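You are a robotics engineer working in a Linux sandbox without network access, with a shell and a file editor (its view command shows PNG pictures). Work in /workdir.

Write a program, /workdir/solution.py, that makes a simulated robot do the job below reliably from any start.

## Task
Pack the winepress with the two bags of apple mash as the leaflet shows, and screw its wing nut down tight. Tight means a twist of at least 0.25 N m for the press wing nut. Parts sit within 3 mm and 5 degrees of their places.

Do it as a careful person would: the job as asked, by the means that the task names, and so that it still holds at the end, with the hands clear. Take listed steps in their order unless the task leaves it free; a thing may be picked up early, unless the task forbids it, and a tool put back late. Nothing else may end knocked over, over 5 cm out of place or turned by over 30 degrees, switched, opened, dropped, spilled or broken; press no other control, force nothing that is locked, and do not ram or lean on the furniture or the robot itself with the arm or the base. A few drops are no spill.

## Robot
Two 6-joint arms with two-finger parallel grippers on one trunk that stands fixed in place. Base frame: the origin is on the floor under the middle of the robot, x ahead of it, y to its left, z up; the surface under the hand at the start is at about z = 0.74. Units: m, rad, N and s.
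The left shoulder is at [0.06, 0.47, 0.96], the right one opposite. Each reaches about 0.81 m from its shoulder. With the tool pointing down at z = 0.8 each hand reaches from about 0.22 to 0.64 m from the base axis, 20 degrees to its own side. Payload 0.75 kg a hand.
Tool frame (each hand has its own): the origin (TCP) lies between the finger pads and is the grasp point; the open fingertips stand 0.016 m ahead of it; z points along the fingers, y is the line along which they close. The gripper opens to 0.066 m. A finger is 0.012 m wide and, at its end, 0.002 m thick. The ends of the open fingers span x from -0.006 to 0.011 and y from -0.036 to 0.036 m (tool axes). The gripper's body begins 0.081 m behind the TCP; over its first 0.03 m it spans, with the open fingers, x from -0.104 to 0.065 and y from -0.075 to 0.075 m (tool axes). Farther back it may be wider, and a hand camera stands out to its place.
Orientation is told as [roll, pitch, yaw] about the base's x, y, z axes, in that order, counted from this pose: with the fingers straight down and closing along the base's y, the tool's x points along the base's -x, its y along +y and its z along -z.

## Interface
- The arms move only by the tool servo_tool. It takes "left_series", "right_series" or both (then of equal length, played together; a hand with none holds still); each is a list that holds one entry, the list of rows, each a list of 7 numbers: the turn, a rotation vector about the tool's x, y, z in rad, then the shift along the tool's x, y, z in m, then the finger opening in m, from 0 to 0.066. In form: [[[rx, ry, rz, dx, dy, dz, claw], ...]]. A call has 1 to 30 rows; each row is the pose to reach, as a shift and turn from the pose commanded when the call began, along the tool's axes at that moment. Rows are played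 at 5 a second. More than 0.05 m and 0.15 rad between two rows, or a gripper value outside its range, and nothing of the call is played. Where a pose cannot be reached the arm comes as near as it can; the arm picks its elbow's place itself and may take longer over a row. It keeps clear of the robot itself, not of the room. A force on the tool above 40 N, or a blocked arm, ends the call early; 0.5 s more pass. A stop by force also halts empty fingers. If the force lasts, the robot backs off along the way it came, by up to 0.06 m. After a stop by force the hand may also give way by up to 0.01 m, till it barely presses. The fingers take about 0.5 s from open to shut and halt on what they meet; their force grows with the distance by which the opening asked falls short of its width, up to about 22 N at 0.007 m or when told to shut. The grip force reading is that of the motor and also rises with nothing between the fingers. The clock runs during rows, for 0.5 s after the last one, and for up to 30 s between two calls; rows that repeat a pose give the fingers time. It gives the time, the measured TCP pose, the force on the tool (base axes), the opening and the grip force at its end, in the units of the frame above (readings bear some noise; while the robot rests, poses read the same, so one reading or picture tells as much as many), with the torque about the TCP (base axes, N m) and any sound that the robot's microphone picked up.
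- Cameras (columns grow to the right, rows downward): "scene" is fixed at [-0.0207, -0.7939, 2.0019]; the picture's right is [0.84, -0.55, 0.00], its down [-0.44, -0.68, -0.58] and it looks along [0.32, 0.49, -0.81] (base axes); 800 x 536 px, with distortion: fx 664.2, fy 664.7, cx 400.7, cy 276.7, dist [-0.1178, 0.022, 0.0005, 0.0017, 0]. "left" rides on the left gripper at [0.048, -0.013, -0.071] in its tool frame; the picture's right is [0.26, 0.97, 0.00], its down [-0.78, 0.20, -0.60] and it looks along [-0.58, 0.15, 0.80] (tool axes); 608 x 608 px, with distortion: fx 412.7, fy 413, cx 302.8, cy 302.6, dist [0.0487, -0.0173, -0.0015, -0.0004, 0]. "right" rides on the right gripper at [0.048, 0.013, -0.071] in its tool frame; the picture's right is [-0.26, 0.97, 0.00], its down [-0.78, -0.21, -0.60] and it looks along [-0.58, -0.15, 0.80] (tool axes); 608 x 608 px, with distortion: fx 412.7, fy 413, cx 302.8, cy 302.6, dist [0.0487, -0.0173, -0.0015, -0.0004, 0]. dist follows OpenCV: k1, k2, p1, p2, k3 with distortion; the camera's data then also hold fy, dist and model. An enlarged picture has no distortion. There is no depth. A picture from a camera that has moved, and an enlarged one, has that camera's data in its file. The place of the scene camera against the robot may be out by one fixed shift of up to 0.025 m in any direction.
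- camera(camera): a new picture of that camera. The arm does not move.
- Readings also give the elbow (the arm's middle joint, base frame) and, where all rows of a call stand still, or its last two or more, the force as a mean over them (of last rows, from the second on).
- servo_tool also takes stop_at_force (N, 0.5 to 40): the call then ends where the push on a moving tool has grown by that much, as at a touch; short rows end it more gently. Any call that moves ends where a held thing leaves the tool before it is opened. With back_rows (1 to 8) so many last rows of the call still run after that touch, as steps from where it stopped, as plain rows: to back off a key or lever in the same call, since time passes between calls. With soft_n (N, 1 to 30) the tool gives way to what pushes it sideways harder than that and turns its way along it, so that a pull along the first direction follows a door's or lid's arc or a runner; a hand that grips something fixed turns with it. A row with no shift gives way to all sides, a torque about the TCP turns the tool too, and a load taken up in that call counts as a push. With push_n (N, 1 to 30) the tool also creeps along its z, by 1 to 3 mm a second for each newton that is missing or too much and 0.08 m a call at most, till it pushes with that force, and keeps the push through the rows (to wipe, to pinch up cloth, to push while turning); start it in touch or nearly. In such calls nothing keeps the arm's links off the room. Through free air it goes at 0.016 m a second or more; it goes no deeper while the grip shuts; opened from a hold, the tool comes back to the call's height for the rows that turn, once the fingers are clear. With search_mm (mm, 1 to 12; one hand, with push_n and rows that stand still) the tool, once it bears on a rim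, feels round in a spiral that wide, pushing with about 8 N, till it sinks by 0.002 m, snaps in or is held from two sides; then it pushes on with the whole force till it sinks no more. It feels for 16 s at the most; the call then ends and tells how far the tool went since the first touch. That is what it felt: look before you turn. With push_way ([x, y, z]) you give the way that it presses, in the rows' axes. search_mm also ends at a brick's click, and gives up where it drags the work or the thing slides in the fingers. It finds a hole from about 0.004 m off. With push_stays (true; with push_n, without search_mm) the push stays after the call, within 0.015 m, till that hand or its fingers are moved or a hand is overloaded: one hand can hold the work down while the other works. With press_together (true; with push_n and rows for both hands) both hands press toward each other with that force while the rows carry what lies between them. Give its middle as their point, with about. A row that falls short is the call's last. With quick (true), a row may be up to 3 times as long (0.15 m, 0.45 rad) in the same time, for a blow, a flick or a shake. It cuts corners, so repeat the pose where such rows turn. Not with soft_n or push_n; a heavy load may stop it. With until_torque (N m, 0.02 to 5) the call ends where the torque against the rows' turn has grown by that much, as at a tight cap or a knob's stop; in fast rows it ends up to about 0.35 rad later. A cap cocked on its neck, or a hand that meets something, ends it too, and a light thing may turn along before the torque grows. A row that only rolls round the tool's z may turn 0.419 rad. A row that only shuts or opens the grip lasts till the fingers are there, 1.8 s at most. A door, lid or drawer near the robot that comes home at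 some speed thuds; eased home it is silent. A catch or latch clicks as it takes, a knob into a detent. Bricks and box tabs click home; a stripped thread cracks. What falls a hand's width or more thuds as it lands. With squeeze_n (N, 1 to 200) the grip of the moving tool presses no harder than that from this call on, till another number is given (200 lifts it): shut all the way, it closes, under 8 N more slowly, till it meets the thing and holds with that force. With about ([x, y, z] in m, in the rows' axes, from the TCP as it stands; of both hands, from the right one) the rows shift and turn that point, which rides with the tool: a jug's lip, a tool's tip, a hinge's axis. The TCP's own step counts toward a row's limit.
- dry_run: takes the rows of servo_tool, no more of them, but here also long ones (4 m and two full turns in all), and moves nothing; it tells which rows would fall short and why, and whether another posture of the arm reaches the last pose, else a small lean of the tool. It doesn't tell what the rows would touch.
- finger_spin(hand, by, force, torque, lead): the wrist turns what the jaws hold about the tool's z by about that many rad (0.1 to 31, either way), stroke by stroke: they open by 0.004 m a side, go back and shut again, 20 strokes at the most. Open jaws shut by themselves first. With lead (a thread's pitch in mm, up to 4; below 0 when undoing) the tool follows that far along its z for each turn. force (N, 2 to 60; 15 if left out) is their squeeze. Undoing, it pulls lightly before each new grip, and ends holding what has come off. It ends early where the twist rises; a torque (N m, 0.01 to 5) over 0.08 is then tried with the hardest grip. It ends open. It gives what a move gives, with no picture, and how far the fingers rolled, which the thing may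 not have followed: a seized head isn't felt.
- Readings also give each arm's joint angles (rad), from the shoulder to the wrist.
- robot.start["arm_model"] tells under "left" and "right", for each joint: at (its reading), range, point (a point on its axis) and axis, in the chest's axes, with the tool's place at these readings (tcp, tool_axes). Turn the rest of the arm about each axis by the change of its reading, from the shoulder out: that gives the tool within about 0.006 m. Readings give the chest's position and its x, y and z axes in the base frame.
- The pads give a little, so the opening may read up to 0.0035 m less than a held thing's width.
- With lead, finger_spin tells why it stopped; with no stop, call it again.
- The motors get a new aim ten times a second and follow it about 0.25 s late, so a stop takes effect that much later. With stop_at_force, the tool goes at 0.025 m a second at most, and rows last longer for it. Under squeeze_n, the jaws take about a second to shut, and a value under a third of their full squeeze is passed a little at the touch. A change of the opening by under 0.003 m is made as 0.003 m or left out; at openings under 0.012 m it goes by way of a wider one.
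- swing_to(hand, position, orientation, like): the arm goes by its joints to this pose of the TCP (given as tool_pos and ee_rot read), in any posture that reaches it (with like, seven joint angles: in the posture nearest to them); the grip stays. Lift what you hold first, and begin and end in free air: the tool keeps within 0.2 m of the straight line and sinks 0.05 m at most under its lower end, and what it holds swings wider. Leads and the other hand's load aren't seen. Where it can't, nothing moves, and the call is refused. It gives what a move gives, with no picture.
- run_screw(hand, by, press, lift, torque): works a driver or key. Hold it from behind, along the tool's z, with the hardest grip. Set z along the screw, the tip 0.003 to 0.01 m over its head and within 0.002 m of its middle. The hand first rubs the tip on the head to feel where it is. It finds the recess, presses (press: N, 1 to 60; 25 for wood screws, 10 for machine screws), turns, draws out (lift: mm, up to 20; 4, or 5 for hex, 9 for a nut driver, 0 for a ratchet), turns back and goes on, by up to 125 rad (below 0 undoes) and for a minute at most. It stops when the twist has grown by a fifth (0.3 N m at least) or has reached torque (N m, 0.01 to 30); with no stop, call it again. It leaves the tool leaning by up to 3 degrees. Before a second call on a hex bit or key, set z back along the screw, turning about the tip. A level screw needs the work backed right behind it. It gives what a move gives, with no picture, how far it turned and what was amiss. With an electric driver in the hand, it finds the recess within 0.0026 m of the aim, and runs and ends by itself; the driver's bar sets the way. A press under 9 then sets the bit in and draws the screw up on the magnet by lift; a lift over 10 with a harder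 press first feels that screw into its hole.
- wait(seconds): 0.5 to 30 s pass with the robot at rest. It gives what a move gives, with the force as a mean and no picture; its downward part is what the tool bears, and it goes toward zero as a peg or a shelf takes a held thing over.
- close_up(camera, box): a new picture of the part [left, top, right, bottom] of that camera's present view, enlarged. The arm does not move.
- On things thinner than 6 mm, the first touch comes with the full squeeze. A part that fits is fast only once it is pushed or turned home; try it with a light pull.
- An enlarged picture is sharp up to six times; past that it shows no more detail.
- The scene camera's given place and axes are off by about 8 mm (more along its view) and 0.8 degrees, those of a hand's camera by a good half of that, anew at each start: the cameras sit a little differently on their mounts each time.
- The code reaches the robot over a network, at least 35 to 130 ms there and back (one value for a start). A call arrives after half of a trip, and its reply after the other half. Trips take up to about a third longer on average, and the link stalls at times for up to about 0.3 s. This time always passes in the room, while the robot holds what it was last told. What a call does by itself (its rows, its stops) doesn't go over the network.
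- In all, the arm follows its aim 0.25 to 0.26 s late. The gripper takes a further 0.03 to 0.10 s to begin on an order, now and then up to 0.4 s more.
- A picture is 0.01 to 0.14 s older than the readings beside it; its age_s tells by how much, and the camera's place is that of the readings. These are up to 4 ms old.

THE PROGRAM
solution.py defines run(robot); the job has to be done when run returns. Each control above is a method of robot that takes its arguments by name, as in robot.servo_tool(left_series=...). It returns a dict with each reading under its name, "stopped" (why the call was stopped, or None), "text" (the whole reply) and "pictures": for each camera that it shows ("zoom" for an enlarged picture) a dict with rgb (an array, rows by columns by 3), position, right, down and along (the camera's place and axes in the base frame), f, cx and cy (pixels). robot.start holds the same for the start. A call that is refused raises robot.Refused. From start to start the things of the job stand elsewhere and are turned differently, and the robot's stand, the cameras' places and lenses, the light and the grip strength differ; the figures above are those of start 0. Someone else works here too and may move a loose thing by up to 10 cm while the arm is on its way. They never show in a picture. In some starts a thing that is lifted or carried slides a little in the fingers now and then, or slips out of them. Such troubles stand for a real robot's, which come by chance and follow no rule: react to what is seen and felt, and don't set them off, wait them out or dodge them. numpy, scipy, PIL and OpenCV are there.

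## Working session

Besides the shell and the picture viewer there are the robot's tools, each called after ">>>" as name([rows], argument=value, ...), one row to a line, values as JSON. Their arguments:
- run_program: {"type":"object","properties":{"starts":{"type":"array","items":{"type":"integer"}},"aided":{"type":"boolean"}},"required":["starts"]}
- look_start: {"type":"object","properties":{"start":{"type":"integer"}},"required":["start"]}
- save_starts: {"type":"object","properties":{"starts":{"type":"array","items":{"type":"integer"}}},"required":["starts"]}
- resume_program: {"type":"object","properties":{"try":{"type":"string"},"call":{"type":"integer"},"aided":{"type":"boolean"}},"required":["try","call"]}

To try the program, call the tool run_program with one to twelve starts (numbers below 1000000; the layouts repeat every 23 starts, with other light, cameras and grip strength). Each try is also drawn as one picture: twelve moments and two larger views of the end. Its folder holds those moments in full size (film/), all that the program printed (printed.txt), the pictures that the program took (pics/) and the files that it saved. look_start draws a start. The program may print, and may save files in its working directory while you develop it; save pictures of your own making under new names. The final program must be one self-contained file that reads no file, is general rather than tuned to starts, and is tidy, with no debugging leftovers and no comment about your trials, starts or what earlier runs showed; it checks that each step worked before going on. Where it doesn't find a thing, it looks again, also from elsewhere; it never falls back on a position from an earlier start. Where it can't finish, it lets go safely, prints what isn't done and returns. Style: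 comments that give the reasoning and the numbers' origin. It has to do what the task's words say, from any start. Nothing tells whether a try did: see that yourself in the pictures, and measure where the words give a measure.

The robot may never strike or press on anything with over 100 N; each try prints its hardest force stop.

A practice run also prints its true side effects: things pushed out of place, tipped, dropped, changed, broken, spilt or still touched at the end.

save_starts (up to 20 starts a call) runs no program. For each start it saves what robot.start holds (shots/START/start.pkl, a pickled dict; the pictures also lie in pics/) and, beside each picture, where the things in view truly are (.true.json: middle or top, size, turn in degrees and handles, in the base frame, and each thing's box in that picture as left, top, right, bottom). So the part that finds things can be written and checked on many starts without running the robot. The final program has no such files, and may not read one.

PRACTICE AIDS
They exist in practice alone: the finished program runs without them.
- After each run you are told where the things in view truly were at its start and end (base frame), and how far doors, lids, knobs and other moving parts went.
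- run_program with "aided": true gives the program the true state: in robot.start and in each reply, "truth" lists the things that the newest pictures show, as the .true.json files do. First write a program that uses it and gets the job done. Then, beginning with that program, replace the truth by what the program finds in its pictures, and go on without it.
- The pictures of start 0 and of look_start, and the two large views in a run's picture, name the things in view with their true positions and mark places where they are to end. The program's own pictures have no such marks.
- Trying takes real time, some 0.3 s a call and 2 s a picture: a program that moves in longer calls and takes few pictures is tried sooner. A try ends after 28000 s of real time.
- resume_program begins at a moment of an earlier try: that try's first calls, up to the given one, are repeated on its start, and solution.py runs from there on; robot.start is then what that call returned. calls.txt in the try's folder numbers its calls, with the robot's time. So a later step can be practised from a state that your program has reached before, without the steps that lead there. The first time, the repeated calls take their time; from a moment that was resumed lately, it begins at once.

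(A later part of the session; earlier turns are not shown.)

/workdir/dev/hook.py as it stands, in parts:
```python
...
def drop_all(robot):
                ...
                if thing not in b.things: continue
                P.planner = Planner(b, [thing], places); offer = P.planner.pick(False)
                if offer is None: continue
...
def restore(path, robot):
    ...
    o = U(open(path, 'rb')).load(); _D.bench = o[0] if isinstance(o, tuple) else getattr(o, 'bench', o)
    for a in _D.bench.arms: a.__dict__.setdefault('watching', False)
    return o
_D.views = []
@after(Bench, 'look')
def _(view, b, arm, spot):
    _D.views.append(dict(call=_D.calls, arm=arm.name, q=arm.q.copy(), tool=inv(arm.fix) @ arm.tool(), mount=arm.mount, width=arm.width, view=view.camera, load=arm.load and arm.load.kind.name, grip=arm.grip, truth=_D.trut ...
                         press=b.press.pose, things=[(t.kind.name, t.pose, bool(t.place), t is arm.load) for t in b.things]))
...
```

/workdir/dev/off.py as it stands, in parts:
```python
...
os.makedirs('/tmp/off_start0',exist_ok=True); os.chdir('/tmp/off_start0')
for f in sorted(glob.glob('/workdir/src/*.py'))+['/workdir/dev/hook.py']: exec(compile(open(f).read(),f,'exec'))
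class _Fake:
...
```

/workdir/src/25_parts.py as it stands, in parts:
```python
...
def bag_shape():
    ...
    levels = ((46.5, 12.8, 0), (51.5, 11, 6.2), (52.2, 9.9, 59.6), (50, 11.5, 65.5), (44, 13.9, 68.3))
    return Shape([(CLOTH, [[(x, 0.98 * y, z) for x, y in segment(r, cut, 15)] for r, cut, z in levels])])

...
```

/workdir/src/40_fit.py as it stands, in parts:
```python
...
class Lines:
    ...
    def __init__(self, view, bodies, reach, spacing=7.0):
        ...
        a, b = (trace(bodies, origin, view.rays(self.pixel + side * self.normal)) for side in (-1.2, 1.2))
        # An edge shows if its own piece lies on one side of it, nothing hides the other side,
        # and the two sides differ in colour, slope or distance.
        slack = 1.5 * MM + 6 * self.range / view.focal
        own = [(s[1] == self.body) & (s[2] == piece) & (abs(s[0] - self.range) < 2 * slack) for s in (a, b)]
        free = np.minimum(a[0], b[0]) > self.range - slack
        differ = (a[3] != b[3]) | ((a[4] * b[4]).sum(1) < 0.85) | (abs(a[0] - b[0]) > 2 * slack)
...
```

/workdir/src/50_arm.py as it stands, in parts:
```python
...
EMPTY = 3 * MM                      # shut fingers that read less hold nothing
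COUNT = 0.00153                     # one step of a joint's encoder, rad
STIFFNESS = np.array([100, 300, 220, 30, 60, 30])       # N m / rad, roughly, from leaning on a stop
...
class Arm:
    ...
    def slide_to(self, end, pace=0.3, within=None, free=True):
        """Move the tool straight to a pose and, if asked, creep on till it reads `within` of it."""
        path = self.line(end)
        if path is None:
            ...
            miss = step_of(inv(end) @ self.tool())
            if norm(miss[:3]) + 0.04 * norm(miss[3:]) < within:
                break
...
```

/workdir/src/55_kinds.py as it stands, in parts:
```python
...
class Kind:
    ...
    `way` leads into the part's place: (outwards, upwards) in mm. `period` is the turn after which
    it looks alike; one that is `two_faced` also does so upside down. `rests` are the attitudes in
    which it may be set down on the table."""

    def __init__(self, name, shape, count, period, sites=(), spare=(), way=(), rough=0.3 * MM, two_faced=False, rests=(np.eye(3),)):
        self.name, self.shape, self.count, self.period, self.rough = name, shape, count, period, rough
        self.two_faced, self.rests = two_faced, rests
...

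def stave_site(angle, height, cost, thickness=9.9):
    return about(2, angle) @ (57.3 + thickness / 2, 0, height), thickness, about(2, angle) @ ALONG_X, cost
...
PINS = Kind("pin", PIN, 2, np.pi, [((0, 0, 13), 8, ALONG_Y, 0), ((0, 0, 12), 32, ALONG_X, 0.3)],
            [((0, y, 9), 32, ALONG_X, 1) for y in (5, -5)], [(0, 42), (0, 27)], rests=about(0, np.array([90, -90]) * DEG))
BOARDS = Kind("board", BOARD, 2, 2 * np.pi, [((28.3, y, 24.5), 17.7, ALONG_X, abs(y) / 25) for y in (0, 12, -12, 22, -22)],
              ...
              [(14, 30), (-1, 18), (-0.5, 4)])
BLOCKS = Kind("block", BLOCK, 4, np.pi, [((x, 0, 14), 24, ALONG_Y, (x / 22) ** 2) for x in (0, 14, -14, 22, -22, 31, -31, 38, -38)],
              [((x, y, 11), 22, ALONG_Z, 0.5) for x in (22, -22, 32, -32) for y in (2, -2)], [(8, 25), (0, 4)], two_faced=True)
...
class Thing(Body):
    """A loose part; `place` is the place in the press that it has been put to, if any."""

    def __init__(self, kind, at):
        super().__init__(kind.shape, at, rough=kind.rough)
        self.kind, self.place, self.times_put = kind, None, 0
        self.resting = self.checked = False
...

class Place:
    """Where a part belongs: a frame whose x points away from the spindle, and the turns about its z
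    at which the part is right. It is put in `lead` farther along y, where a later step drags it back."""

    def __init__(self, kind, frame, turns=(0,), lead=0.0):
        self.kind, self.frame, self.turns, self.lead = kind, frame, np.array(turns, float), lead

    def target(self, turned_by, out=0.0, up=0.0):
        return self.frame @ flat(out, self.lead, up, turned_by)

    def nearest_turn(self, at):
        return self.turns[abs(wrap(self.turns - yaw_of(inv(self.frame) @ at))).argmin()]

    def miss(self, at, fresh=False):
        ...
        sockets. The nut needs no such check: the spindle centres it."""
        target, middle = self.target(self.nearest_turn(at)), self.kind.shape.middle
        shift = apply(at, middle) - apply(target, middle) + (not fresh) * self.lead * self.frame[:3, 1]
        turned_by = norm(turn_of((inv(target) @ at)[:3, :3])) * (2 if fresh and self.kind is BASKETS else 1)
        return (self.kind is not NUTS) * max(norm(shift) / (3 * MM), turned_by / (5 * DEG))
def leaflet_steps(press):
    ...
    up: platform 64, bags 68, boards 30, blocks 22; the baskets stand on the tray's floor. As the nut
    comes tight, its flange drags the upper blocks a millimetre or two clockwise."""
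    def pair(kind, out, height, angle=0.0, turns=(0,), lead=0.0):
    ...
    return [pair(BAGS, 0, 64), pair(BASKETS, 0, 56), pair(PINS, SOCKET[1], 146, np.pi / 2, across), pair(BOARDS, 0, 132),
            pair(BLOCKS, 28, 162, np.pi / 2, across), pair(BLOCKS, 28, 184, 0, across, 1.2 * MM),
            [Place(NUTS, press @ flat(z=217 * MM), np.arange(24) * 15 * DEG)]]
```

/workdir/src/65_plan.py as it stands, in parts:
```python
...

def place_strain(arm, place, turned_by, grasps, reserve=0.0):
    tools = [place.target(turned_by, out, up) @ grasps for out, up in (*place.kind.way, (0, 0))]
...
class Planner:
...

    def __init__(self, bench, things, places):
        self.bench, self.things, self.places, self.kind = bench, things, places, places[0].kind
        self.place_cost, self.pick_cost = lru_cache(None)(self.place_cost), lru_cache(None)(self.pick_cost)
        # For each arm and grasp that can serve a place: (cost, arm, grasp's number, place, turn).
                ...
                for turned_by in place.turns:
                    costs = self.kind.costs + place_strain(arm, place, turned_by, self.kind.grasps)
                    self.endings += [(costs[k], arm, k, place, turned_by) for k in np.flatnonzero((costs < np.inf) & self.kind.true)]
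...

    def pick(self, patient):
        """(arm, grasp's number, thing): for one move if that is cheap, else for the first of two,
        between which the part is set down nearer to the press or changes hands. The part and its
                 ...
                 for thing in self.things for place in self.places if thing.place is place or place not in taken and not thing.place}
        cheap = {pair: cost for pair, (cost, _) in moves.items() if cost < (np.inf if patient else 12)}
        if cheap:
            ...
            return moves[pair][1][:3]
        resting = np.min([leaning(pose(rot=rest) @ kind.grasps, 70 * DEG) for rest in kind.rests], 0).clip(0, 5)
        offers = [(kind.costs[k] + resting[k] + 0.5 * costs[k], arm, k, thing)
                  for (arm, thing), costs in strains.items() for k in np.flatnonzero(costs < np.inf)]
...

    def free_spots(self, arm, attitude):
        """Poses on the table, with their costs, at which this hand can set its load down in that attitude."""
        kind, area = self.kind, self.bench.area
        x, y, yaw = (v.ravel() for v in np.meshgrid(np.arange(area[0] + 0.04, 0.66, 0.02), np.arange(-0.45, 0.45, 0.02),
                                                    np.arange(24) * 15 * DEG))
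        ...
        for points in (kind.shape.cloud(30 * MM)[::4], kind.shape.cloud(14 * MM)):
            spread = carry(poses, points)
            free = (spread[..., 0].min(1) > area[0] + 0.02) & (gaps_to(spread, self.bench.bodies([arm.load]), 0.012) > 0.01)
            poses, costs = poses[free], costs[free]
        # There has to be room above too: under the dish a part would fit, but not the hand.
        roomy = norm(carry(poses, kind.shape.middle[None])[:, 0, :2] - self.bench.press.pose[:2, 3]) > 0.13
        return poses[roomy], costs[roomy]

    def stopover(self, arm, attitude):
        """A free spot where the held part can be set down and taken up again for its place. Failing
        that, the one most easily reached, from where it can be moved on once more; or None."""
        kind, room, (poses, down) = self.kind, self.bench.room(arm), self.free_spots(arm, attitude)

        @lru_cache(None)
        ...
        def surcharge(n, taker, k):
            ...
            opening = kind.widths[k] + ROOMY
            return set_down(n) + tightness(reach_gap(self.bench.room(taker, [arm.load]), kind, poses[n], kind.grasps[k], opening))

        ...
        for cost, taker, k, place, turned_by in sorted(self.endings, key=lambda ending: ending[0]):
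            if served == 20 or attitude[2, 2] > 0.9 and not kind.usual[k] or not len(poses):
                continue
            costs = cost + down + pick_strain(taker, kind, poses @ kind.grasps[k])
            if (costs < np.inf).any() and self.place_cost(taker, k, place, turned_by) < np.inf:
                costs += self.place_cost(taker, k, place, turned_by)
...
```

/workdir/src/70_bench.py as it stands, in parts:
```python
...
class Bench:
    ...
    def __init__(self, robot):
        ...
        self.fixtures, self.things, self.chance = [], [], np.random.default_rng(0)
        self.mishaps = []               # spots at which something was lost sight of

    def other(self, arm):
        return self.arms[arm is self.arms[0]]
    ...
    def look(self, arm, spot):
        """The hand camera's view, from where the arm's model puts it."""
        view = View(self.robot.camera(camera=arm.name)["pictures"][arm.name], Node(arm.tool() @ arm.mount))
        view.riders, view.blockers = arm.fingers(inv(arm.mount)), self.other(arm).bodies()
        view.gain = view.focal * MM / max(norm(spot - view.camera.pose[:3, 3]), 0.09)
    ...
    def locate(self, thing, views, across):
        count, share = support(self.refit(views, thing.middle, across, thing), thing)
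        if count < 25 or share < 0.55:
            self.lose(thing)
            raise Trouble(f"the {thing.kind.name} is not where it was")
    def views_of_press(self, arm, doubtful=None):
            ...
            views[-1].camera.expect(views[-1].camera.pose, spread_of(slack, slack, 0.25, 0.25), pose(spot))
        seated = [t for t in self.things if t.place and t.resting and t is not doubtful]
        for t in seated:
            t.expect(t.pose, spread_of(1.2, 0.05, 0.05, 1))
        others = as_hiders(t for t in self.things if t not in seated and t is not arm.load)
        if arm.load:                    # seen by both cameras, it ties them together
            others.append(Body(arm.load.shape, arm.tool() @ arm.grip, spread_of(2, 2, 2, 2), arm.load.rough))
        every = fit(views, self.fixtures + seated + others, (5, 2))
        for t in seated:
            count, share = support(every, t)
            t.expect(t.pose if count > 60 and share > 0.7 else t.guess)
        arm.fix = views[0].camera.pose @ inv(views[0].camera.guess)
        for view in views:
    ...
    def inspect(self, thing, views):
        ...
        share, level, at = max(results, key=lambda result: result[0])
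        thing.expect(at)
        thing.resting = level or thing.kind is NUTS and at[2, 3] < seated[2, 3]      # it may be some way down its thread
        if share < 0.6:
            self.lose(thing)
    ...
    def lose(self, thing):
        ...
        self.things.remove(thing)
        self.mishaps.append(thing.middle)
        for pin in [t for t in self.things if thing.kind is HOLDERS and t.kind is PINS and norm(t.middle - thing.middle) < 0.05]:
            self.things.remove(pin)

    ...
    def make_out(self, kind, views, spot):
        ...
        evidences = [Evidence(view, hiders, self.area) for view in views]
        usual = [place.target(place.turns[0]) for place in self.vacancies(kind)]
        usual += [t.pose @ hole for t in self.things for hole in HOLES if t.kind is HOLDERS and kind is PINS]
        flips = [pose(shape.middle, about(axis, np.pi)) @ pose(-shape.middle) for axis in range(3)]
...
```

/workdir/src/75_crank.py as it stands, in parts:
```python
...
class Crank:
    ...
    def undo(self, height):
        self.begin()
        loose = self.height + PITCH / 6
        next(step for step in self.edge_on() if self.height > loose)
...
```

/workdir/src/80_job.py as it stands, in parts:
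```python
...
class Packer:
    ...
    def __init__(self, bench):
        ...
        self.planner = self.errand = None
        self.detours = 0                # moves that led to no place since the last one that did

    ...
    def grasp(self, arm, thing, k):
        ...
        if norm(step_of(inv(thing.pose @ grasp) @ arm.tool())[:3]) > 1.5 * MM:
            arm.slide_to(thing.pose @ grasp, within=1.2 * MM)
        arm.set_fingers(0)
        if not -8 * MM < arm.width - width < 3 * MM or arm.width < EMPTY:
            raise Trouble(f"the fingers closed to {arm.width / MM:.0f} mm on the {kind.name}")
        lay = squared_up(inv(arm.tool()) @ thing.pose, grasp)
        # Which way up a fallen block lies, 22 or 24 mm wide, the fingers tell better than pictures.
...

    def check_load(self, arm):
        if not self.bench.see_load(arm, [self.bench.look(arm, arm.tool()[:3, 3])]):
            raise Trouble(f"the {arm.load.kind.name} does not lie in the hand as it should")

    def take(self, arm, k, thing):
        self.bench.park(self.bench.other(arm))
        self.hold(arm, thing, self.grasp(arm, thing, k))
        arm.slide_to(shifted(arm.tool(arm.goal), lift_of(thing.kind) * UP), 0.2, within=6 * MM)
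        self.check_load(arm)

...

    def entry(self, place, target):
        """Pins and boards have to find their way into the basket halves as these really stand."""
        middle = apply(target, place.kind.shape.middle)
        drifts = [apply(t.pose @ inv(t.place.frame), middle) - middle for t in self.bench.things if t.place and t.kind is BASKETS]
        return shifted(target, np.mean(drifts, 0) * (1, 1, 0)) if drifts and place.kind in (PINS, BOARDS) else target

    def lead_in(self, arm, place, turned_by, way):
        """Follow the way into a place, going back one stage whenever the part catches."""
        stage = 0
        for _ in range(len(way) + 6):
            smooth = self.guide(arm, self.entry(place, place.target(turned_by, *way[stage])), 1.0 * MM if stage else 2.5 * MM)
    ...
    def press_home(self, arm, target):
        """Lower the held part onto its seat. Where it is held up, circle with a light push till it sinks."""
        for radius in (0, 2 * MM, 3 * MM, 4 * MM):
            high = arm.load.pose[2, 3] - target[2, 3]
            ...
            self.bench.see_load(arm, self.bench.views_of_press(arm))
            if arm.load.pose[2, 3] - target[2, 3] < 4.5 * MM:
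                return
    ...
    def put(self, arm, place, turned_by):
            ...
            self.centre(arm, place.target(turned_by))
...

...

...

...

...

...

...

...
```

```bash
cd /workdir && mkdir -p bak/08 && cp src/* bak/08/ && python3 - <<'E'
import sys; sys.path.insert(0,'/workdir/tools')
from ed import *
# A
sub('70','''        """The hand camera's view, from where the arm's model puts it."""
        view = View(self.robot.camera(camera=arm.name)["pictures"][arm.name], Node(arm.tool() @ arm.mount))
''','''        """The hand camera's view, from where the arm's model puts it. An arm that holds still creeps
        by millimetres, so its readings are taken anew."""
        reply = self.robot.camera(camera=arm.name)
        arm.read(reply)
        view = View(reply["pictures"][arm.name], Node(arm.tool() @ arm.mount))
''')
# B
sub('70','''        seated = [t for t in self.things if t.place and t.resting and t is not doubtful]
        for t in seated:
            t.expect(t.pose, spread_of(1.2, 0.05, 0.05, 1))
''','''        seated = {t: t.pose for t in self.things if t.place and t.resting and t is not doubtful}
        for t, before in seated.items():
            t.expect(t.inspected, spread_of(1.2, 0.05, 0.05, 1))
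            t.pose = before
''')
sub('70','''        every = fit(views, self.fixtures + seated + others, (5, 2))
        for t in seated:
            count, share = support(every, t)
            t.expect(t.pose if count > 60 and share > 0.7 else t.guess)
''','''        every = fit(views, [*self.fixtures, *seated, *others], (5, 2))
        for t, before in seated.items():
            count, share = support(every, t)
            t.expect(t.pose if count > 60 and share > 0.7 else before)
''')
sub('70','''        thing.expect(at)
        thing.resting = level or''','''        thing.expect(at)
        thing.inspected = at
        thing.resting = level or''')
sub('55','''    """A loose part; `place` is the place in the press that it has been put to, if any."""''',
'''    """A loose part. `place` is the place in the press that it has been put to, if any, and `inspected`
    its pose there as last measured with care."""''')
sub('55','self.kind, self.place, self.times_put = kind, None, 0','self.kind, self.place, self.inspected, self.times_put = kind, None, at, 0')
sub('80','thing.place, thing.resting, thing.checked = place, False, False','thing.place, thing.inspected, thing.resting, thing.checked = place, thing.pose, False, False')
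cut('80','    def sits_well(self, thing):','    def open_places','''    def sits_well(self, thing):
        """A fresh part is held to about half the tolerance, since later steps may nudge it. One that has others
        on it is held to what the pictures' own error leaves. The more often it was put, the more is let pass."""
        above = self.above(thing.place)
        if any(t.kind is not PINS for t in above):
            return thing.place.miss(thing.inspected) < min(0.78 + 0.03 * len(above), 0.92) + 0.03 * thing.times_put
        return thing.resting and thing.place.miss(thing.pose, fresh=True) < 0.45 + 0.1 * thing.times_put

''')
sub('80','t.resting and place.miss(t.pose) < 1 for t','t.resting and place.miss(t.inspected) < 1 for t')
# C
sub('40','''        # An edge shows if its own piece lies on one side of it, nothing hides the other side,
        # and the two sides differ in colour, slope or distance.
        slack = 1.5 * MM + 6 * self.range / view.focal
        own = [(s[1] == self.body) & (s[2] == piece) & (abs(s[0] - self.range) < 2 * slack) for s in (a, b)]
''','''        # An edge shows if its own piece lies on one side of it, nothing hides the other side, and the two
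        # sides differ in colour, slope or distance. A bag has only its outline, even where a face is edge-on.
        slack = 1.5 * MM + 6 * self.range / view.focal
        for s in (a, b):
            s[0][:] = np.where((s[1] == self.body) & (s[3] == CLOTH), self.range, s[0])
        own = [(s[1] == self.body) & (s[2] == piece) & (abs(s[0] - self.range) < 2 * slack) for s in (a, b)]
''')
sub('70','        if count < 25 or share < 0.55:\n            self.lose(thing)','        if count < 12 or share < 0.55:\n            self.lose(thing)')
sub('25','[[(x, 0.98 * y, z) for x, y in segment','[[(x + 0.4, 0.98 * y, z) for x, y in segment')
# D
cut('80','    def check_load(self, arm):','    def take(self','''    def check_load(self, arm):
        """A black part may not stand out between the black fingers, so look again from higher up."""
        for _ in range(3):
            if self.bench.see_load(arm, [self.bench.look(arm, arm.tool()[:3, 3])]):
                return
            arm.slide_to(shifted(arm.tool(arm.goal), 12 * MM * UP), 0.2)
        raise Trouble(f"the {arm.load.kind.name} does not lie in the hand as it should")

''')
# E
cut('80','    def entry(self, place, target):','    def lead_in','''    def entry(self, place, target):
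        """Pins and boards have to find their way into the basket halves as these really stand."""
        middle, baskets = apply(target, place.kind.shape.middle), [t for t in self.bench.things if t.place and t.kind is BASKETS]
        if len(baskets) < 2 or place.kind not in (PINS, BOARDS):
            return target
        drifts = np.array([apply(t.pose @ inv(t.place.frame), middle) - middle for t in baskets]) * (1, 1, 0)
        skew = np.cross([t.place.frame[:3, 0] for t in baskets], drifts).sum(0) / (2 * SOCKET[0] * MM)
        return pose(middle + drifts.mean(0), turn(skew * (place.kind is PINS))) @ pose(-middle) @ target

''')
sub('80','''        """Lower the held part onto its seat. Where it is held up, circle with a light push till it sinks."""''',
'''        """Lower the held part onto its seat. Where it is held up, circle with a light push till it sinks.
        A pin whose prongs are over half in sinks by itself, so there the fingers needn't get right down."""''')
sub('80','            if arm.load.pose[2, 3] - target[2, 3] < 4.5 * MM:','            if arm.load.pose[2, 3] - target[2, 3] < (10 if arm.load.kind is PINS else 4.5) * MM:')
# F
sub('50','''creep on till it reads `within` of it."""''','''creep on till it reads `within` of it
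        or bears on something."""''')
sub('50','            if norm(miss[:3]) + 0.04 * norm(miss[3:]) < within:','            if norm(miss[:3]) + 0.04 * norm(miss[3:]) < within or norm(self.force) > BEARING:')
sub('50','COUNT = 0.00153 ','BEARING = 11                        # N: friction alone reads less\nCOUNT = 0.00153 ')
sub('80','''            arm.slide_to(thing.pose @ grasp, within=1.2 * MM)
        arm.set_fingers(0)
''','''            arm.slide_to(thing.pose @ grasp, within=1.2 * MM)
        if arm.force[2] > BEARING:              # fingertips that stand on the table would dig in as they shut
            arm.slide_to(shifted(arm.tool(), 1.5 * MM * UP), 0.15, free=False)
        arm.set_fingers(0)
''')
# G, K
sub('55','''`rests` are the attitudes in
    which it may be set down on the table."""''','''`rests` are the ways to set it
    down on the table: its attitude as it is let go, and how it moves on from there, in its own axes."""''')
sub('55','two_faced=False, rests=(np.eye(3),)):','two_faced=False,\n                 rests=((np.eye(3), np.eye(4)),)):')
sub('55','''def stave_site(''','''def toppling(tilt):
    """A pin can't stand on the table. Let go at a tilt, it falls flat about the tips of its prongs."""
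    tips = np.array([0, 0, -24 * MM])
    return about(0, tilt * DEG), pose(tips, about(0, (90 * np.sign(tilt) - tilt) * DEG)) @ pose(-tips)


def stave_site(''')
sub('55','''            [((0, y, 9), 32, ALONG_X, 1) for y in (5, -5)], [(0, 42), (0, 27)], rests=about(0, np.array([90, -90]) * DEG))''',
'''            [((0, y, z), width, axes, 1) for y in (5, -5) for z, width, axes in ((10, 32, ALONG_X), (10, 20, ALONG_Z))],
            [(0, 42), (0, 27)], rests=[toppling(side * tilt) for tilt in (90, 60, 25) for side in (1, -1)])''')
sub('55','for x in (0, 14, -14, 22, -22, 31, -31, 38, -38)]','for x in (0, 14, -14, 22, -22, 31, -31)]')
sub('65','''    def __init__(self, bench, things, places):
        self.bench, self.things, self.places, self.kind = bench, things, places, places[0].kind
''','''    def __init__(self, bench, things, places, doubt=0):
        """`doubt` scatters the grasps' costs, so that one that has failed is not chosen again and again."""
        self.bench, self.things, self.places, self.kind = bench, things, places, places[0].kind
        self.costs = self.kind.costs + doubt * bench.chance.random(len(self.kind.costs))
''')
sub('65','costs = self.kind.costs + place_strain(','costs = self.costs + place_strain(')
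sub('65','''    def pick(self, patient):
        """(arm, grasp's number, thing): for one move if that is cheap, else for the first of two,''',
'''    def pick(self, limit):
        """(arm, grasp's number, thing): for one move if that costs less than the limit, else for the first of two,''')
sub('65','if cost < (np.inf if patient else 12)}','if cost < limit}')
sub('65','''        resting = np.min([leaning(pose(rot=rest) @ kind.grasps, 70 * DEG) for rest in kind.rests], 0).clip(0, 5)
        offers = [(kind.costs[k] + resting[k] + 0.5 * costs[k], arm, k, thing)''','''        resting = np.min([rest_cost(self.bench.arms[0], kind, attitude) + index / 3 for index, (attitude, _) in enumerate(kind.rests)], 0)
        offers = [(self.costs[k] + min(resting[k], 8) + 0.5 * costs[k], arm, k, thing)''')
sub('65','''def place_strain(''','''def rest_cost(arm, kind, attitude):
    """What it costs to set a part down so with each grasp; the hand's body has to stay clear of the table."""
    tools = pose(rot=attitude) @ kind.grasps
    clear = carry(tools, arm.palm.corners)[..., 2].min(1) > (kind.shape.corners @ attitude[2]).min() + 12 * MM
    return np.where(clear, leaning(tools, 70 * DEG), np.inf)


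def place_strain(''')
sub('65','''    def free_spots(self, arm, attitude):
        """Poses on the table, with their costs, at which this hand can set its load down in that attitude."""''',
'''    def free_spots(self, arm, attitude, fall):
        """Poses on the table, with their costs, at which this hand can set its load down in that way."""''')
sub('65','''            spread = carry(poses, points)
            free = (spread[..., 0].min(1) > area[0] + 0.02) & (gaps_to(spread, self.bench.bodies([arm.load]), 0.012) > 0.01)
''','''            spread = carry(poses, np.vstack([points, apply(fall, points)]))
            free = (spread[..., 0].min(1) > area[0] + 0.02) & (gaps_to(spread, self.bench.bodies([arm.load]), berth + MM) > berth)
''')
sub('65','''        kind, area = self.kind, self.bench.area
        x, y, yaw''','''        kind, area, berth = self.kind, self.bench.area, (25 if self.kind is PINS else 10) * MM
        x, y, yaw''')
sub('65','roomy = norm(carry(poses, kind.shape.middle[None])[:, 0, :2] - self.bench.press.pose[:2, 3]) > 0.13','roomy = norm(carry(poses @ fall, kind.shape.middle[None])[:, 0, :2] - self.bench.press.pose[:2, 3]) > 0.12 + berth')
sub('65','''    def stopover(self, arm, attitude):
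        """A free spot where the held part can be set down and taken up again for its place. Failing
        that, the one most easily reached, from where it can be moved on once more; or None."""
        kind, room, (poses, down) = self.kind, self.bench.room(arm), self.free_spots(arm, attitude)
''','''    def stopover(self, arm, attitude, fall):
        """A free spot where the held part can be set down and taken up again for its place. Failing
        that, the one most easily reached, from where it can be moved on once more; or None."""
        kind, room, (poses, down) = self.kind, self.bench.room(arm), self.free_spots(arm, attitude, fall)
        landed = poses @ fall
''')
sub('65','[arm.load]), kind, poses[n], kind.grasps[k], opening))','[arm.load]), kind, landed[n], kind.grasps[k], opening))')
sub('65','if served == 20 or attitude[2, 2] > 0.9 and not kind.usual[k] or not len(poses):','if served == 20 or not len(poses) or landed[0, 2, 2] > 0.9 and not kind.usual[k]:')
sub('65','pick_strain(taker, kind, poses @ kind.grasps[k])\n            if (costs','pick_strain(taker, kind, landed @ kind.grasps[k])\n            if (costs')
cut('80','    def set_down(self, arm, attitudes):','        bench.travel(arm, arm.joints(shifted(at, LIFT','''    def set_down(self, arm, rests):
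        """Set the load down on the table in the first of these ways that can be done, if any."""
        bench, spots = self.bench, ((self.planner.stopover(arm, *rest), rest[1]) for rest in rests)
        at, fall = next((spot for spot in spots if spot[0] is not None), (None, None))
        if at is None:
            return False
''')
sub('80','''        thing.expect(at)
        arm.slide_to(backed(arm.tool(arm.goal), LOOK))
        if thing.upright:''','''        thing.expect(at @ fall)
        arm.slide_to(backed(arm.tool(arm.goal), LOOK))
        if thing.upright and thing.kind is not PINS:''')
sub('80','''    def choose(self, things, places, patient):
        self.planner = Planner(self.bench, things, places)
        offer = self.planner.pick(patient)''','''    def choose(self, things, places, limit):
        self.planner = Planner(self.bench, things, places, np.clip(2 * (self.failures - 1), 0, 5))
        offer = self.planner.pick(limit)''')
sub('80','self.choose(things, places, patient=self.detours > 0)','self.choose(things, places, np.inf if self.detours else 12)')
sub('80','self.choose([thing], [place], patient=True)','self.choose([thing], [place], 0)')
sub('80','''        self.detours = 0                # moves that led to no place since the last one that did''',
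'''        self.detours = self.failures = 0        # since a part was last put in its place''')
sub('80','''        self.leave(arm, place)
        self.detours = 0
''','''        self.leave(arm, place)
        self.detours = self.failures = 0
''')
sub('80','''                print(f"Trying again: {trouble}.")
                shaken = True''','''                print(f"Trying again: {trouble}.")
                shaken, self.failures = True, self.failures + 1''')
sub('80','''        """Lift the load clear and set it down: as it should rest or, failing that, as it hangs."""''',
'''        """Lift the load clear and set it down: as it should rest, else as it hangs, else with the hand more upright."""''')
sub('80','''        if not self.set_down(arm, [*arm.load.kind.rests, arm.load.pose[:3, :3]]):''',
'''        fingers = arm.tool()[:3, 2]
        righting = unit(np.cross(UP, fingers)) * np.arccos(-fingers[2])
        hanging = [(turn(share * righting) @ arm.load.pose[:3, :3], np.eye(4)) for share in (0, 0.3, 0.6, 1)]
        if not self.set_down(arm, [*arm.load.kind.rests, *hanging]):''')
# H
sub('70','''        self.mishaps = []               # spots at which something was lost sight of''','''        self.mishaps, self.lost = [], []        # spots at which something went wrong, and parts lost sight of''')
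sub('70','''        self.mishaps.append(thing.middle)
''','''        self.mishaps.append(thing.middle)
        self.lost.append(thing)
''')
sub('70','''        self.mishaps = []

    def look_round''','''        self.mishaps, self.lost = [], [thing for thing in self.lost if self.missing(thing.kind)]

    def look_round''')
sub('70','''        usual = [place.target(place.turns[0]) for place in self.vacancies(kind)]
''','''        usual = [place.target(place.turns[0]) for place in self.vacancies(kind)] + [t.pose for t in self.lost if t.kind is kind]
''')
# J
cut('55','class Place:','    def nearest_turn','''class Place:
    """Where a part belongs: a frame whose x points away from the spindle, and the turns about its z at
    which the part is right. Where a later step drags the part back, it is aimed `lead` mm farther
    along y and turned on by as many degrees."""

    def __init__(self, kind, frame, turns=(0,), lead=0.0):
        self.kind, self.frame, self.turns, self.lead = kind, frame, np.array(turns, float), lead

    def target(self, turned_by, out=0.0, up=0.0, aimed=True):
        return self.frame @ flat(out, aimed * self.lead * MM, up, turned_by + aimed * self.lead * DEG)

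''')
sub('55','''        target, middle = self.target(self.nearest_turn(at)), self.kind.shape.middle
        shift = apply(at, middle) - apply(target, middle) + (not fresh) * self.lead * self.frame[:3, 1]
''','''        target, middle = self.target(self.nearest_turn(at), aimed=fresh), self.kind.shape.middle
        shift = apply(at, middle) - apply(target, middle)
''')
sub('55','across, 1.2 * MM),','across, 1.5),')
sub('55','its flange drags the upper blocks a millimetre or two clockwise','its flange drags the upper blocks clockwise, by up to 4 mm and 4 degrees')
# L
sub('75','loose = self.height + PITCH / 6','loose = max(self.height, SEAT) + PITCH / 6')
cut('80','    def undo(self, nut, height):','    def screw_down','')
sub('80','            self.undo(thing, place.frame[2, 3] + PITCH)','            self.twist = None\n            Crank(self.bench, thing, -1).undo(place.frame[2, 3] + PITCH)')
cut('80','    def see_to(self, places):','    def next_move','''    def see_to(self, places):
        """Pins are always within reach, and they leave a basket half play enough to slide it.
        Anything else that lies on a faulty part has to come off first."""
        kind, above = places[0].kind, self.above(places[0])
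        slight = all(any(t.place is p and t.slides_home and t.times_put < 4 for t in self.bench.things) for p in places)
        if not above or kind is PINS or slight and kind is BASKETS and above[0].kind is PINS:
            self.bring_one(places)
        else:
            self.take_off(above[0])

''')
sub('dev/hook.py','offer = P.planner.pick(False)','offer = P.planner.pick(12)')
sub('dev/hook.py',"    for a in _D.bench.arms: a.__dict__.setdefault('watching', False)\n","""    for a in _D.bench.arms: a.__dict__.setdefault('watching', False)
    _D.bench.__dict__.setdefault('lost', [])
    if isinstance(o, Packer): o.__dict__.setdefault('failures', 0)
    for t in _D.bench.things: t.__dict__.setdefault('inspected', t.pose)
    for p in sum(getattr(_D.bench, 'steps', []), []): p.lead = 1.5 * (p.lead > 0)
""")
E
cat src/10_math.py | sed -n 1,90p; cat dev/plan_dry.py
```

```text
from functools import lru_cache

import cv2
import numpy as np
from scipy import ndimage
from scipy.optimize import least_squares
from scipy.sparse.csgraph import dijkstra
from scipy.spatial import ConvexHull
from scipy.spatial.transform import Rotation

MM = 1e-3
DEG = np.pi / 180
TABLE = 0.74                        # height of the work top, from the task sheet
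UP = np.array([0.0, 0.0, 1.0])


# ---------------------------------------------------------------- poses (4 x 4 matrices)

def turn(vector):
    return cv2.Rodrigues(np.asarray(vector, float))[0]


def turn_of(rot):
    return Rotation.from_matrix(rot).as_rotvec()


def about(axis, angle):
    """Rotations about x, y or z (axis 0, 1, 2) for an array of angles."""
    out, i, j = np.zeros(np.shape(angle) + (3, 3)), (axis + 1) % 3, (axis + 2) % 3
    out[..., axis, axis] = 1
    out[..., i, i] = out[..., j, j] = np.cos(angle)
    out[..., j, i], out[..., i, j] = np.sin(angle), -np.sin(angle)
    return out


def pose(at=(0, 0, 0), rot=np.eye(3)):
    out = np.zeros(np.shape(at)[:-1] + (4, 4))
    out[..., :3, :3], out[..., :3, 3], out[..., 3, 3] = rot, at, 1
    return out


def flat(x=0.0, y=0.0, z=0.0, yaw=0.0):
    return pose((x, y, z), about(2, yaw))


def inv(t):
    return pose(-t[:3, :3].T @ t[:3, 3], t[:3, :3].T)


def apply(t, points):
    return np.asarray(points) @ t[:3, :3].T + t[:3, 3]


def step(six):
    """The pose for a shift (first three numbers) and a rotation vector (last three)."""
    return pose(six[:3], turn(six[3:]))


def step_of(t):
    return np.r_[t[:3, 3], turn_of(t[:3, :3])]


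def shifted(t, by):
    return pose(t[..., :3, 3] + by, t[..., :3, :3])


def yaw_of(t):
    return np.arctan2(t[1, 0] - t[0, 1], t[0, 0] + t[1, 1])


def wrap(angle, period=2 * np.pi):
    return (angle + period / 2) % period - period / 2


def norm(v):
    return np.linalg.norm(v, axis=-1)


def unit(v):
    return v / np.maximum(norm(v), 1e-12)[..., None]


def square(axes):
    """The rotation nearest to three rounded axes."""
    u, _, v = np.linalg.svd(np.array(axes, float).T)
    return u @ v
exec(open('/workdir/dev/off.py').read()); os.chdir('/workdir'); note=lambda *a:None
import multiprocessing as mp
class R: pass
apply_m=lambda T,m:T[:,:3,:3]@m+T[:,:3,3]
KK={k.shape:k for k in KINDS+(PINS,)}
LEAF={2:(711,-18,-7),3:(737,-153,5),4:(698,-110,-3),5:(723,65,5),6:(805,-77,1),7:(692,-151,-4),8:(733,-127,-3),9:(759,-36,8),10:(722,-88,8),11:(699,-46,5),13:(747,-84,0),14:(704,-162,-10),15:(723,-85,10),16:(771,32,-7),17:(765,-86,8),18:(680,-50,-5)}
def bench_of(s):
    st,T=start_of(s); r=R(); r.start=st; r.Refused=Exception; b=Bench(r); px,py=_PP[s]
    for a in b.arms: a.q=a.goal=a.parked
    b.area=np.array([px-.225,px+.525,py-.675,py+.675]); b.press=Body(PRESS,flat(px,py,TABLE)); L=LEAF.get(s,(px*1e3+260,py*1e3,0)); b.fixtures=[b.press,Body(LEAFLET,flat(L[0]*MM,L[1]*MM,TABLE,L[2]*DEG))]
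    b.things=[Thing(KK[k],P) for k,P in (true_pose(t) for t in T if t['name'] in KIND)]
    b.detours=0; return b
def bring(b,op,out,tilts):
    kind=op[0].kind; pl=Planner(b,[t for t in b.things if t.kind is kind and not t.place],op); o=pl.pick(b.detours>0)
    if o is None: raise Trouble('no grasp')
    arm,k,thing=o
    def grab(arm,k):
        arm.opening=kind.widths[k]+ROOMY; n1=len(b.room(arm,alone=False).route(arm.joints(backed(thing.pose@kind.grasps[k],LOOK))))
        arm.load=thing; arm.grip=inv(kind.grasps[k]); arm.width=kind.widths[k]; g=thing.pose@kind.grasps[k]
        out.append('%s %s%.0f%s'%(kind.name[:3],arm.name[0],np.arccos(-g[2,2])/DEG,'' if kind.true[k] else 'R')); return n1
    def go(arm,entry):
        t1=time.time(); legs=b.room(arm,alone=False).route(arm.joints(entry@inv(arm.grip))); T=arm.tool(between([arm.goal,*legs],.03))@arm.grip
        tilts.append((np.arccos(T[:,2,2].min().clip(-1,1))/DEG,(T[:,2,3].max()-max(T[0,2,3],T[-1,2,3]))/MM,np.average(T[1:,2,3]-TABLE,weights=norm(np.diff(T[:,:3,3],axis=0)))/MM,(apply_m(T,arm.load.shape.middle)[:,0].min()-b.area[0])/MM,len(legs),10*(time.time()-t1))); arm.q=arm.goal=legs[-1]
    grab(arm,k); arm.q=arm.goal=arm.joints(shifted(thing.pose,lift_of(kind)*UP)@kind.grasps[k])
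    for _ in range(4):
        o=pl.place(arm)
        if o: go(arm,o[0].target(o[1],*kind.way[0])); thing.pose=o[0].target(o[1]); thing.place=o[0]; b.detours=0; break
        b.detours+=1; P=next((P for P in (pl.stopover(arm,r) for r in kind.rests) if P is not None),None)
        if P is not None: go(arm,shifted(P,LIFT*UP)); thing.pose=P; out[-1]+=' FERRY'; break
        m=pl.meeting(arm)
        if m is None: raise Trouble('no meeting')
        go(arm,m[0]); thing.pose=m[0]; out[-1]+=' HAND z%.2f'%(m[0][2,3]-TABLE); taker=b.other(arm); grab(taker,m[1]); taker.q=taker.goal=taker.joints(m[0]@kind.grasps[m[1]])
        arm.goal=arm.q=arm.joints(backed(arm.tool(),LOOK)); arm.load=None; b.room(arm,alone=False).route(arm.parked); arm.q=arm.goal=arm.parked; arm=taker
    arm.load=None; arm.q=arm.goal=arm.parked
def dry(s):
    b=bench_of(s); out=[]; t0=time.time(); tilts=[]
    try:
      for places in leaflet_steps(b.press.pose):
        for it in range(8):
            op=[p for p in places if not any(t.place is p for t in b.things)]
            if op: bring(b,op,out,tilts)
      c=Crank(b,[t for t in b.things if t.kind is NUTS][0]); out.append('crank %s%.0f'%(c.arm.name[0],np.arccos(-c.rot[2,2])/DEG))
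    except Trouble as e: out.append('!!! %s'%e)
    return '%d %.0fs '%(s,time.time()-t0)+'; '.join(out),tilts
if __name__=='__main__':
    with mp.Pool(2) as pool: Rs=pool.map(dry,list(map(int,sys.argv[1:])) or range(20),1)
    for line,_ in Rs: print(line)
    print('tilt, extra height, mean height, edge, legs, time*10; percentiles 0 10 50 75 90 100',np.percentile(np.array(sum((t for _,t in Rs),[])),(0,10,50,75,90,100),axis=0).round().T)
```

```bash
cd /workdir && python3 - <<'E'
import sys; sys.path.insert(0,'/workdir/tools')
from ed import *
sub('dev/plan_dry.py','o=pl.pick(b.detours>0)','o=pl.pick(np.inf if b.detours else 12)')
sub('dev/plan_dry.py','''P=next((P for P in (pl.stopover(arm,r) for r in kind.rests) if P is not None),None)
        if P is not None: go(arm,shifted(P,LIFT*UP)); thing.pose=P; out[-1]+=' FERRY'; break''','''P,F=next((P for P in ((pl.stopover(arm,*r),r[1]) for r in kind.rests) if P[0] is not None),(None,None))
        if P is not None: go(arm,shifted(P,LIFT*UP)); thing.pose=P@F; out[-1]+=' FERRY'+('%.0f'%(np.arccos(P[2,2])/DEG) if kind is PINS else ''); break''')
sub('dev/plan_dry.py','is NUTS][0]);','is NUTS][0],1);')
E
time python3 dev/plan_dry.py
```

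```text
0 54s bag r28; bag l0 FERRY; bag r28; bas r28; bas l0 FERRY; bas r28; pin r10; pin r36; boa l44; boa l0 FERRY; boa r28; blo r28; blo r28; blo r10; blo r28; win r20; crank r24
1 38s bag r28; bag l36; bas r28; bas l20 FERRY; bas r36; pin r10; pin r36; boa l28; boa l44; blo r28; blo r28; blo r20; blo r28; win r20; crank r24
2 41s bag r20; bag l36; bas r28; bas r36; pin r0; pin r28; boa l44; boa l0 FERRY; boa r28; blo r28; blo r28; blo r20; blo r28; win r20; crank r16
3 35s bag r20; bag l44; bas r28; bas l28 FERRY; bas r28; pin r10; pin r36; boa r28; boa l0 FERRY; boa r28; blo r28; blo r28; blo r20; blo r28; win r20; crank r24
4 24s bag r20; bag l44; bas r28; bas r28; pin r0; pin r10; boa l44; boa l20 FERRY; boa r20; blo r28; blo r28; blo r20; blo r28; win r10; crank r12
5 22s bag l28; bag r44; bas l28; bas r36; pin r20; pin l28; boa l28; boa l44; blo r28; blo r52; blo r28; blo r44; win r44; crank r40
6 38s bag r28; bag l28 FERRY; bag r44; bas r28; bas l20 FERRY; bas r44; pin r20; pin r44; boa r44; boa l0 FERRY; boa r28; blo r28; blo r36; blo r28; blo r46R FERRY; blo r44; win r28; crank r32
7 33s bag r20; bag r28; bas r44; bas l44; pin r0; pin r10; boa l52; boa l0 FERRY; boa r20; blo r28; blo r28; blo r20; blo r28; win r10; crank r12
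8 48s bag r28; bag r0 FERRY; bag r20; bas r28; bas l52 FERRY; bas r28; pin r0; pin r20; boa l0 FERRY; boa r28; boa l0 FERRY; boa r28; blo r28; blo r28; blo r20; blo r28; win r20; crank r20
9 42s bag r28; bag r44; bas r28; bas l36 FERRY; bas r36; pin r20; pin r44; boa l0 FERRY; boa r28; boa l28 FERRY; boa r44; blo r28; blo r36; blo r28; blo r52; win r28; crank r32
10 43s bag r20; bag l28; bas r28; bas l44; pin r0; pin r28; boa l36; boa l0 FERRY; boa r28; blo r28; blo r28; blo r20; blo r28; win r20; crank r16
11 56s bag r20; bag l20 FERRY; bag r28; bas r28; bas r36; pin r0; pin r10; boa l44; boa l10 FERRY; boa r28; blo r28; blo r28; blo r20; blo r10; win r10; crank r12
12 52s bag r28; bag l10 FERRY; bag r28; bas r28; bas l44 FERRY; bas r28; pin r10; pin r36; boa l44; boa l28 FERRY; boa r28; blo r20; blo r28; blo r20; blo r28; win r20; crank r24
13 31s bag r28; bag r36; bas r28; bas l52; pin r10; pin r28; boa l44; boa l10 FERRY; boa r28; blo r28; blo r28; blo r20; blo r28; win r36; crank r24
14 29s bag l36; bag l20; bas r36; bas l36; pin r10; pin r44; boa l28; boa l44; blo r20; blo r28; blo r28; blo r10; win r20; crank r24
15 51s bag r28; bag r28; bas l44; bas r36 FERRY; bas r28; pin r0; pin r28; boa l36; boa l0 FERRY; boa r28; blo r28; blo r28; blo r20; blo r28; win r20; crank r16
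16 18s bag l44; bag l20 FERRY; bag l28; bas r28; bas l36; pin r20; pin r0 FERRY25; !!! no grasp
17 41s bag r20; bag l0 FERRY; bag r28; bas r28; bas l52; pin r10; pin r36; boa l0 FERRY; boa r28; boa l24R FERRY; boa r28; blo r28; blo r28; blo r20; blo r25R FERRY; blo r28; win r28; crank r24
18 36s bag r28; bag l28; bas l36; bas r44; pin r10; pin r44; boa l28; boa l36; blo r28; blo r28; blo r28; blo r0; win r20; crank r24
19 44s bag l0 FERRY; bag r20; bag l10 FERRY; bag r28; bas r28; bas l52 FERRY; bas r28; pin r10; pin r36; boa l44; boa l0 FERRY; boa r28; blo r28; blo r28; blo r20; blo r27R FERRY; blo r28; win r20; crank r24
tilt, extra height, mean height, edge, legs, time*10; percentiles 0 10 50 75 90 100 [[  0.   2.   7.  15.  25.  53.]
 [  0.   0.  21.  91. 123. 174.]
 [ 18.  34. 130. 157. 176. 208.]
 [  7.  63. 122. 186. 261. 360.]
 [  1.   2.   3.   4.   5.   6.]
 [  1.   4.  11.  18.  34. 232.]]
real	6m48.495s
user	12m49.370s
sys	0m1.152s
```

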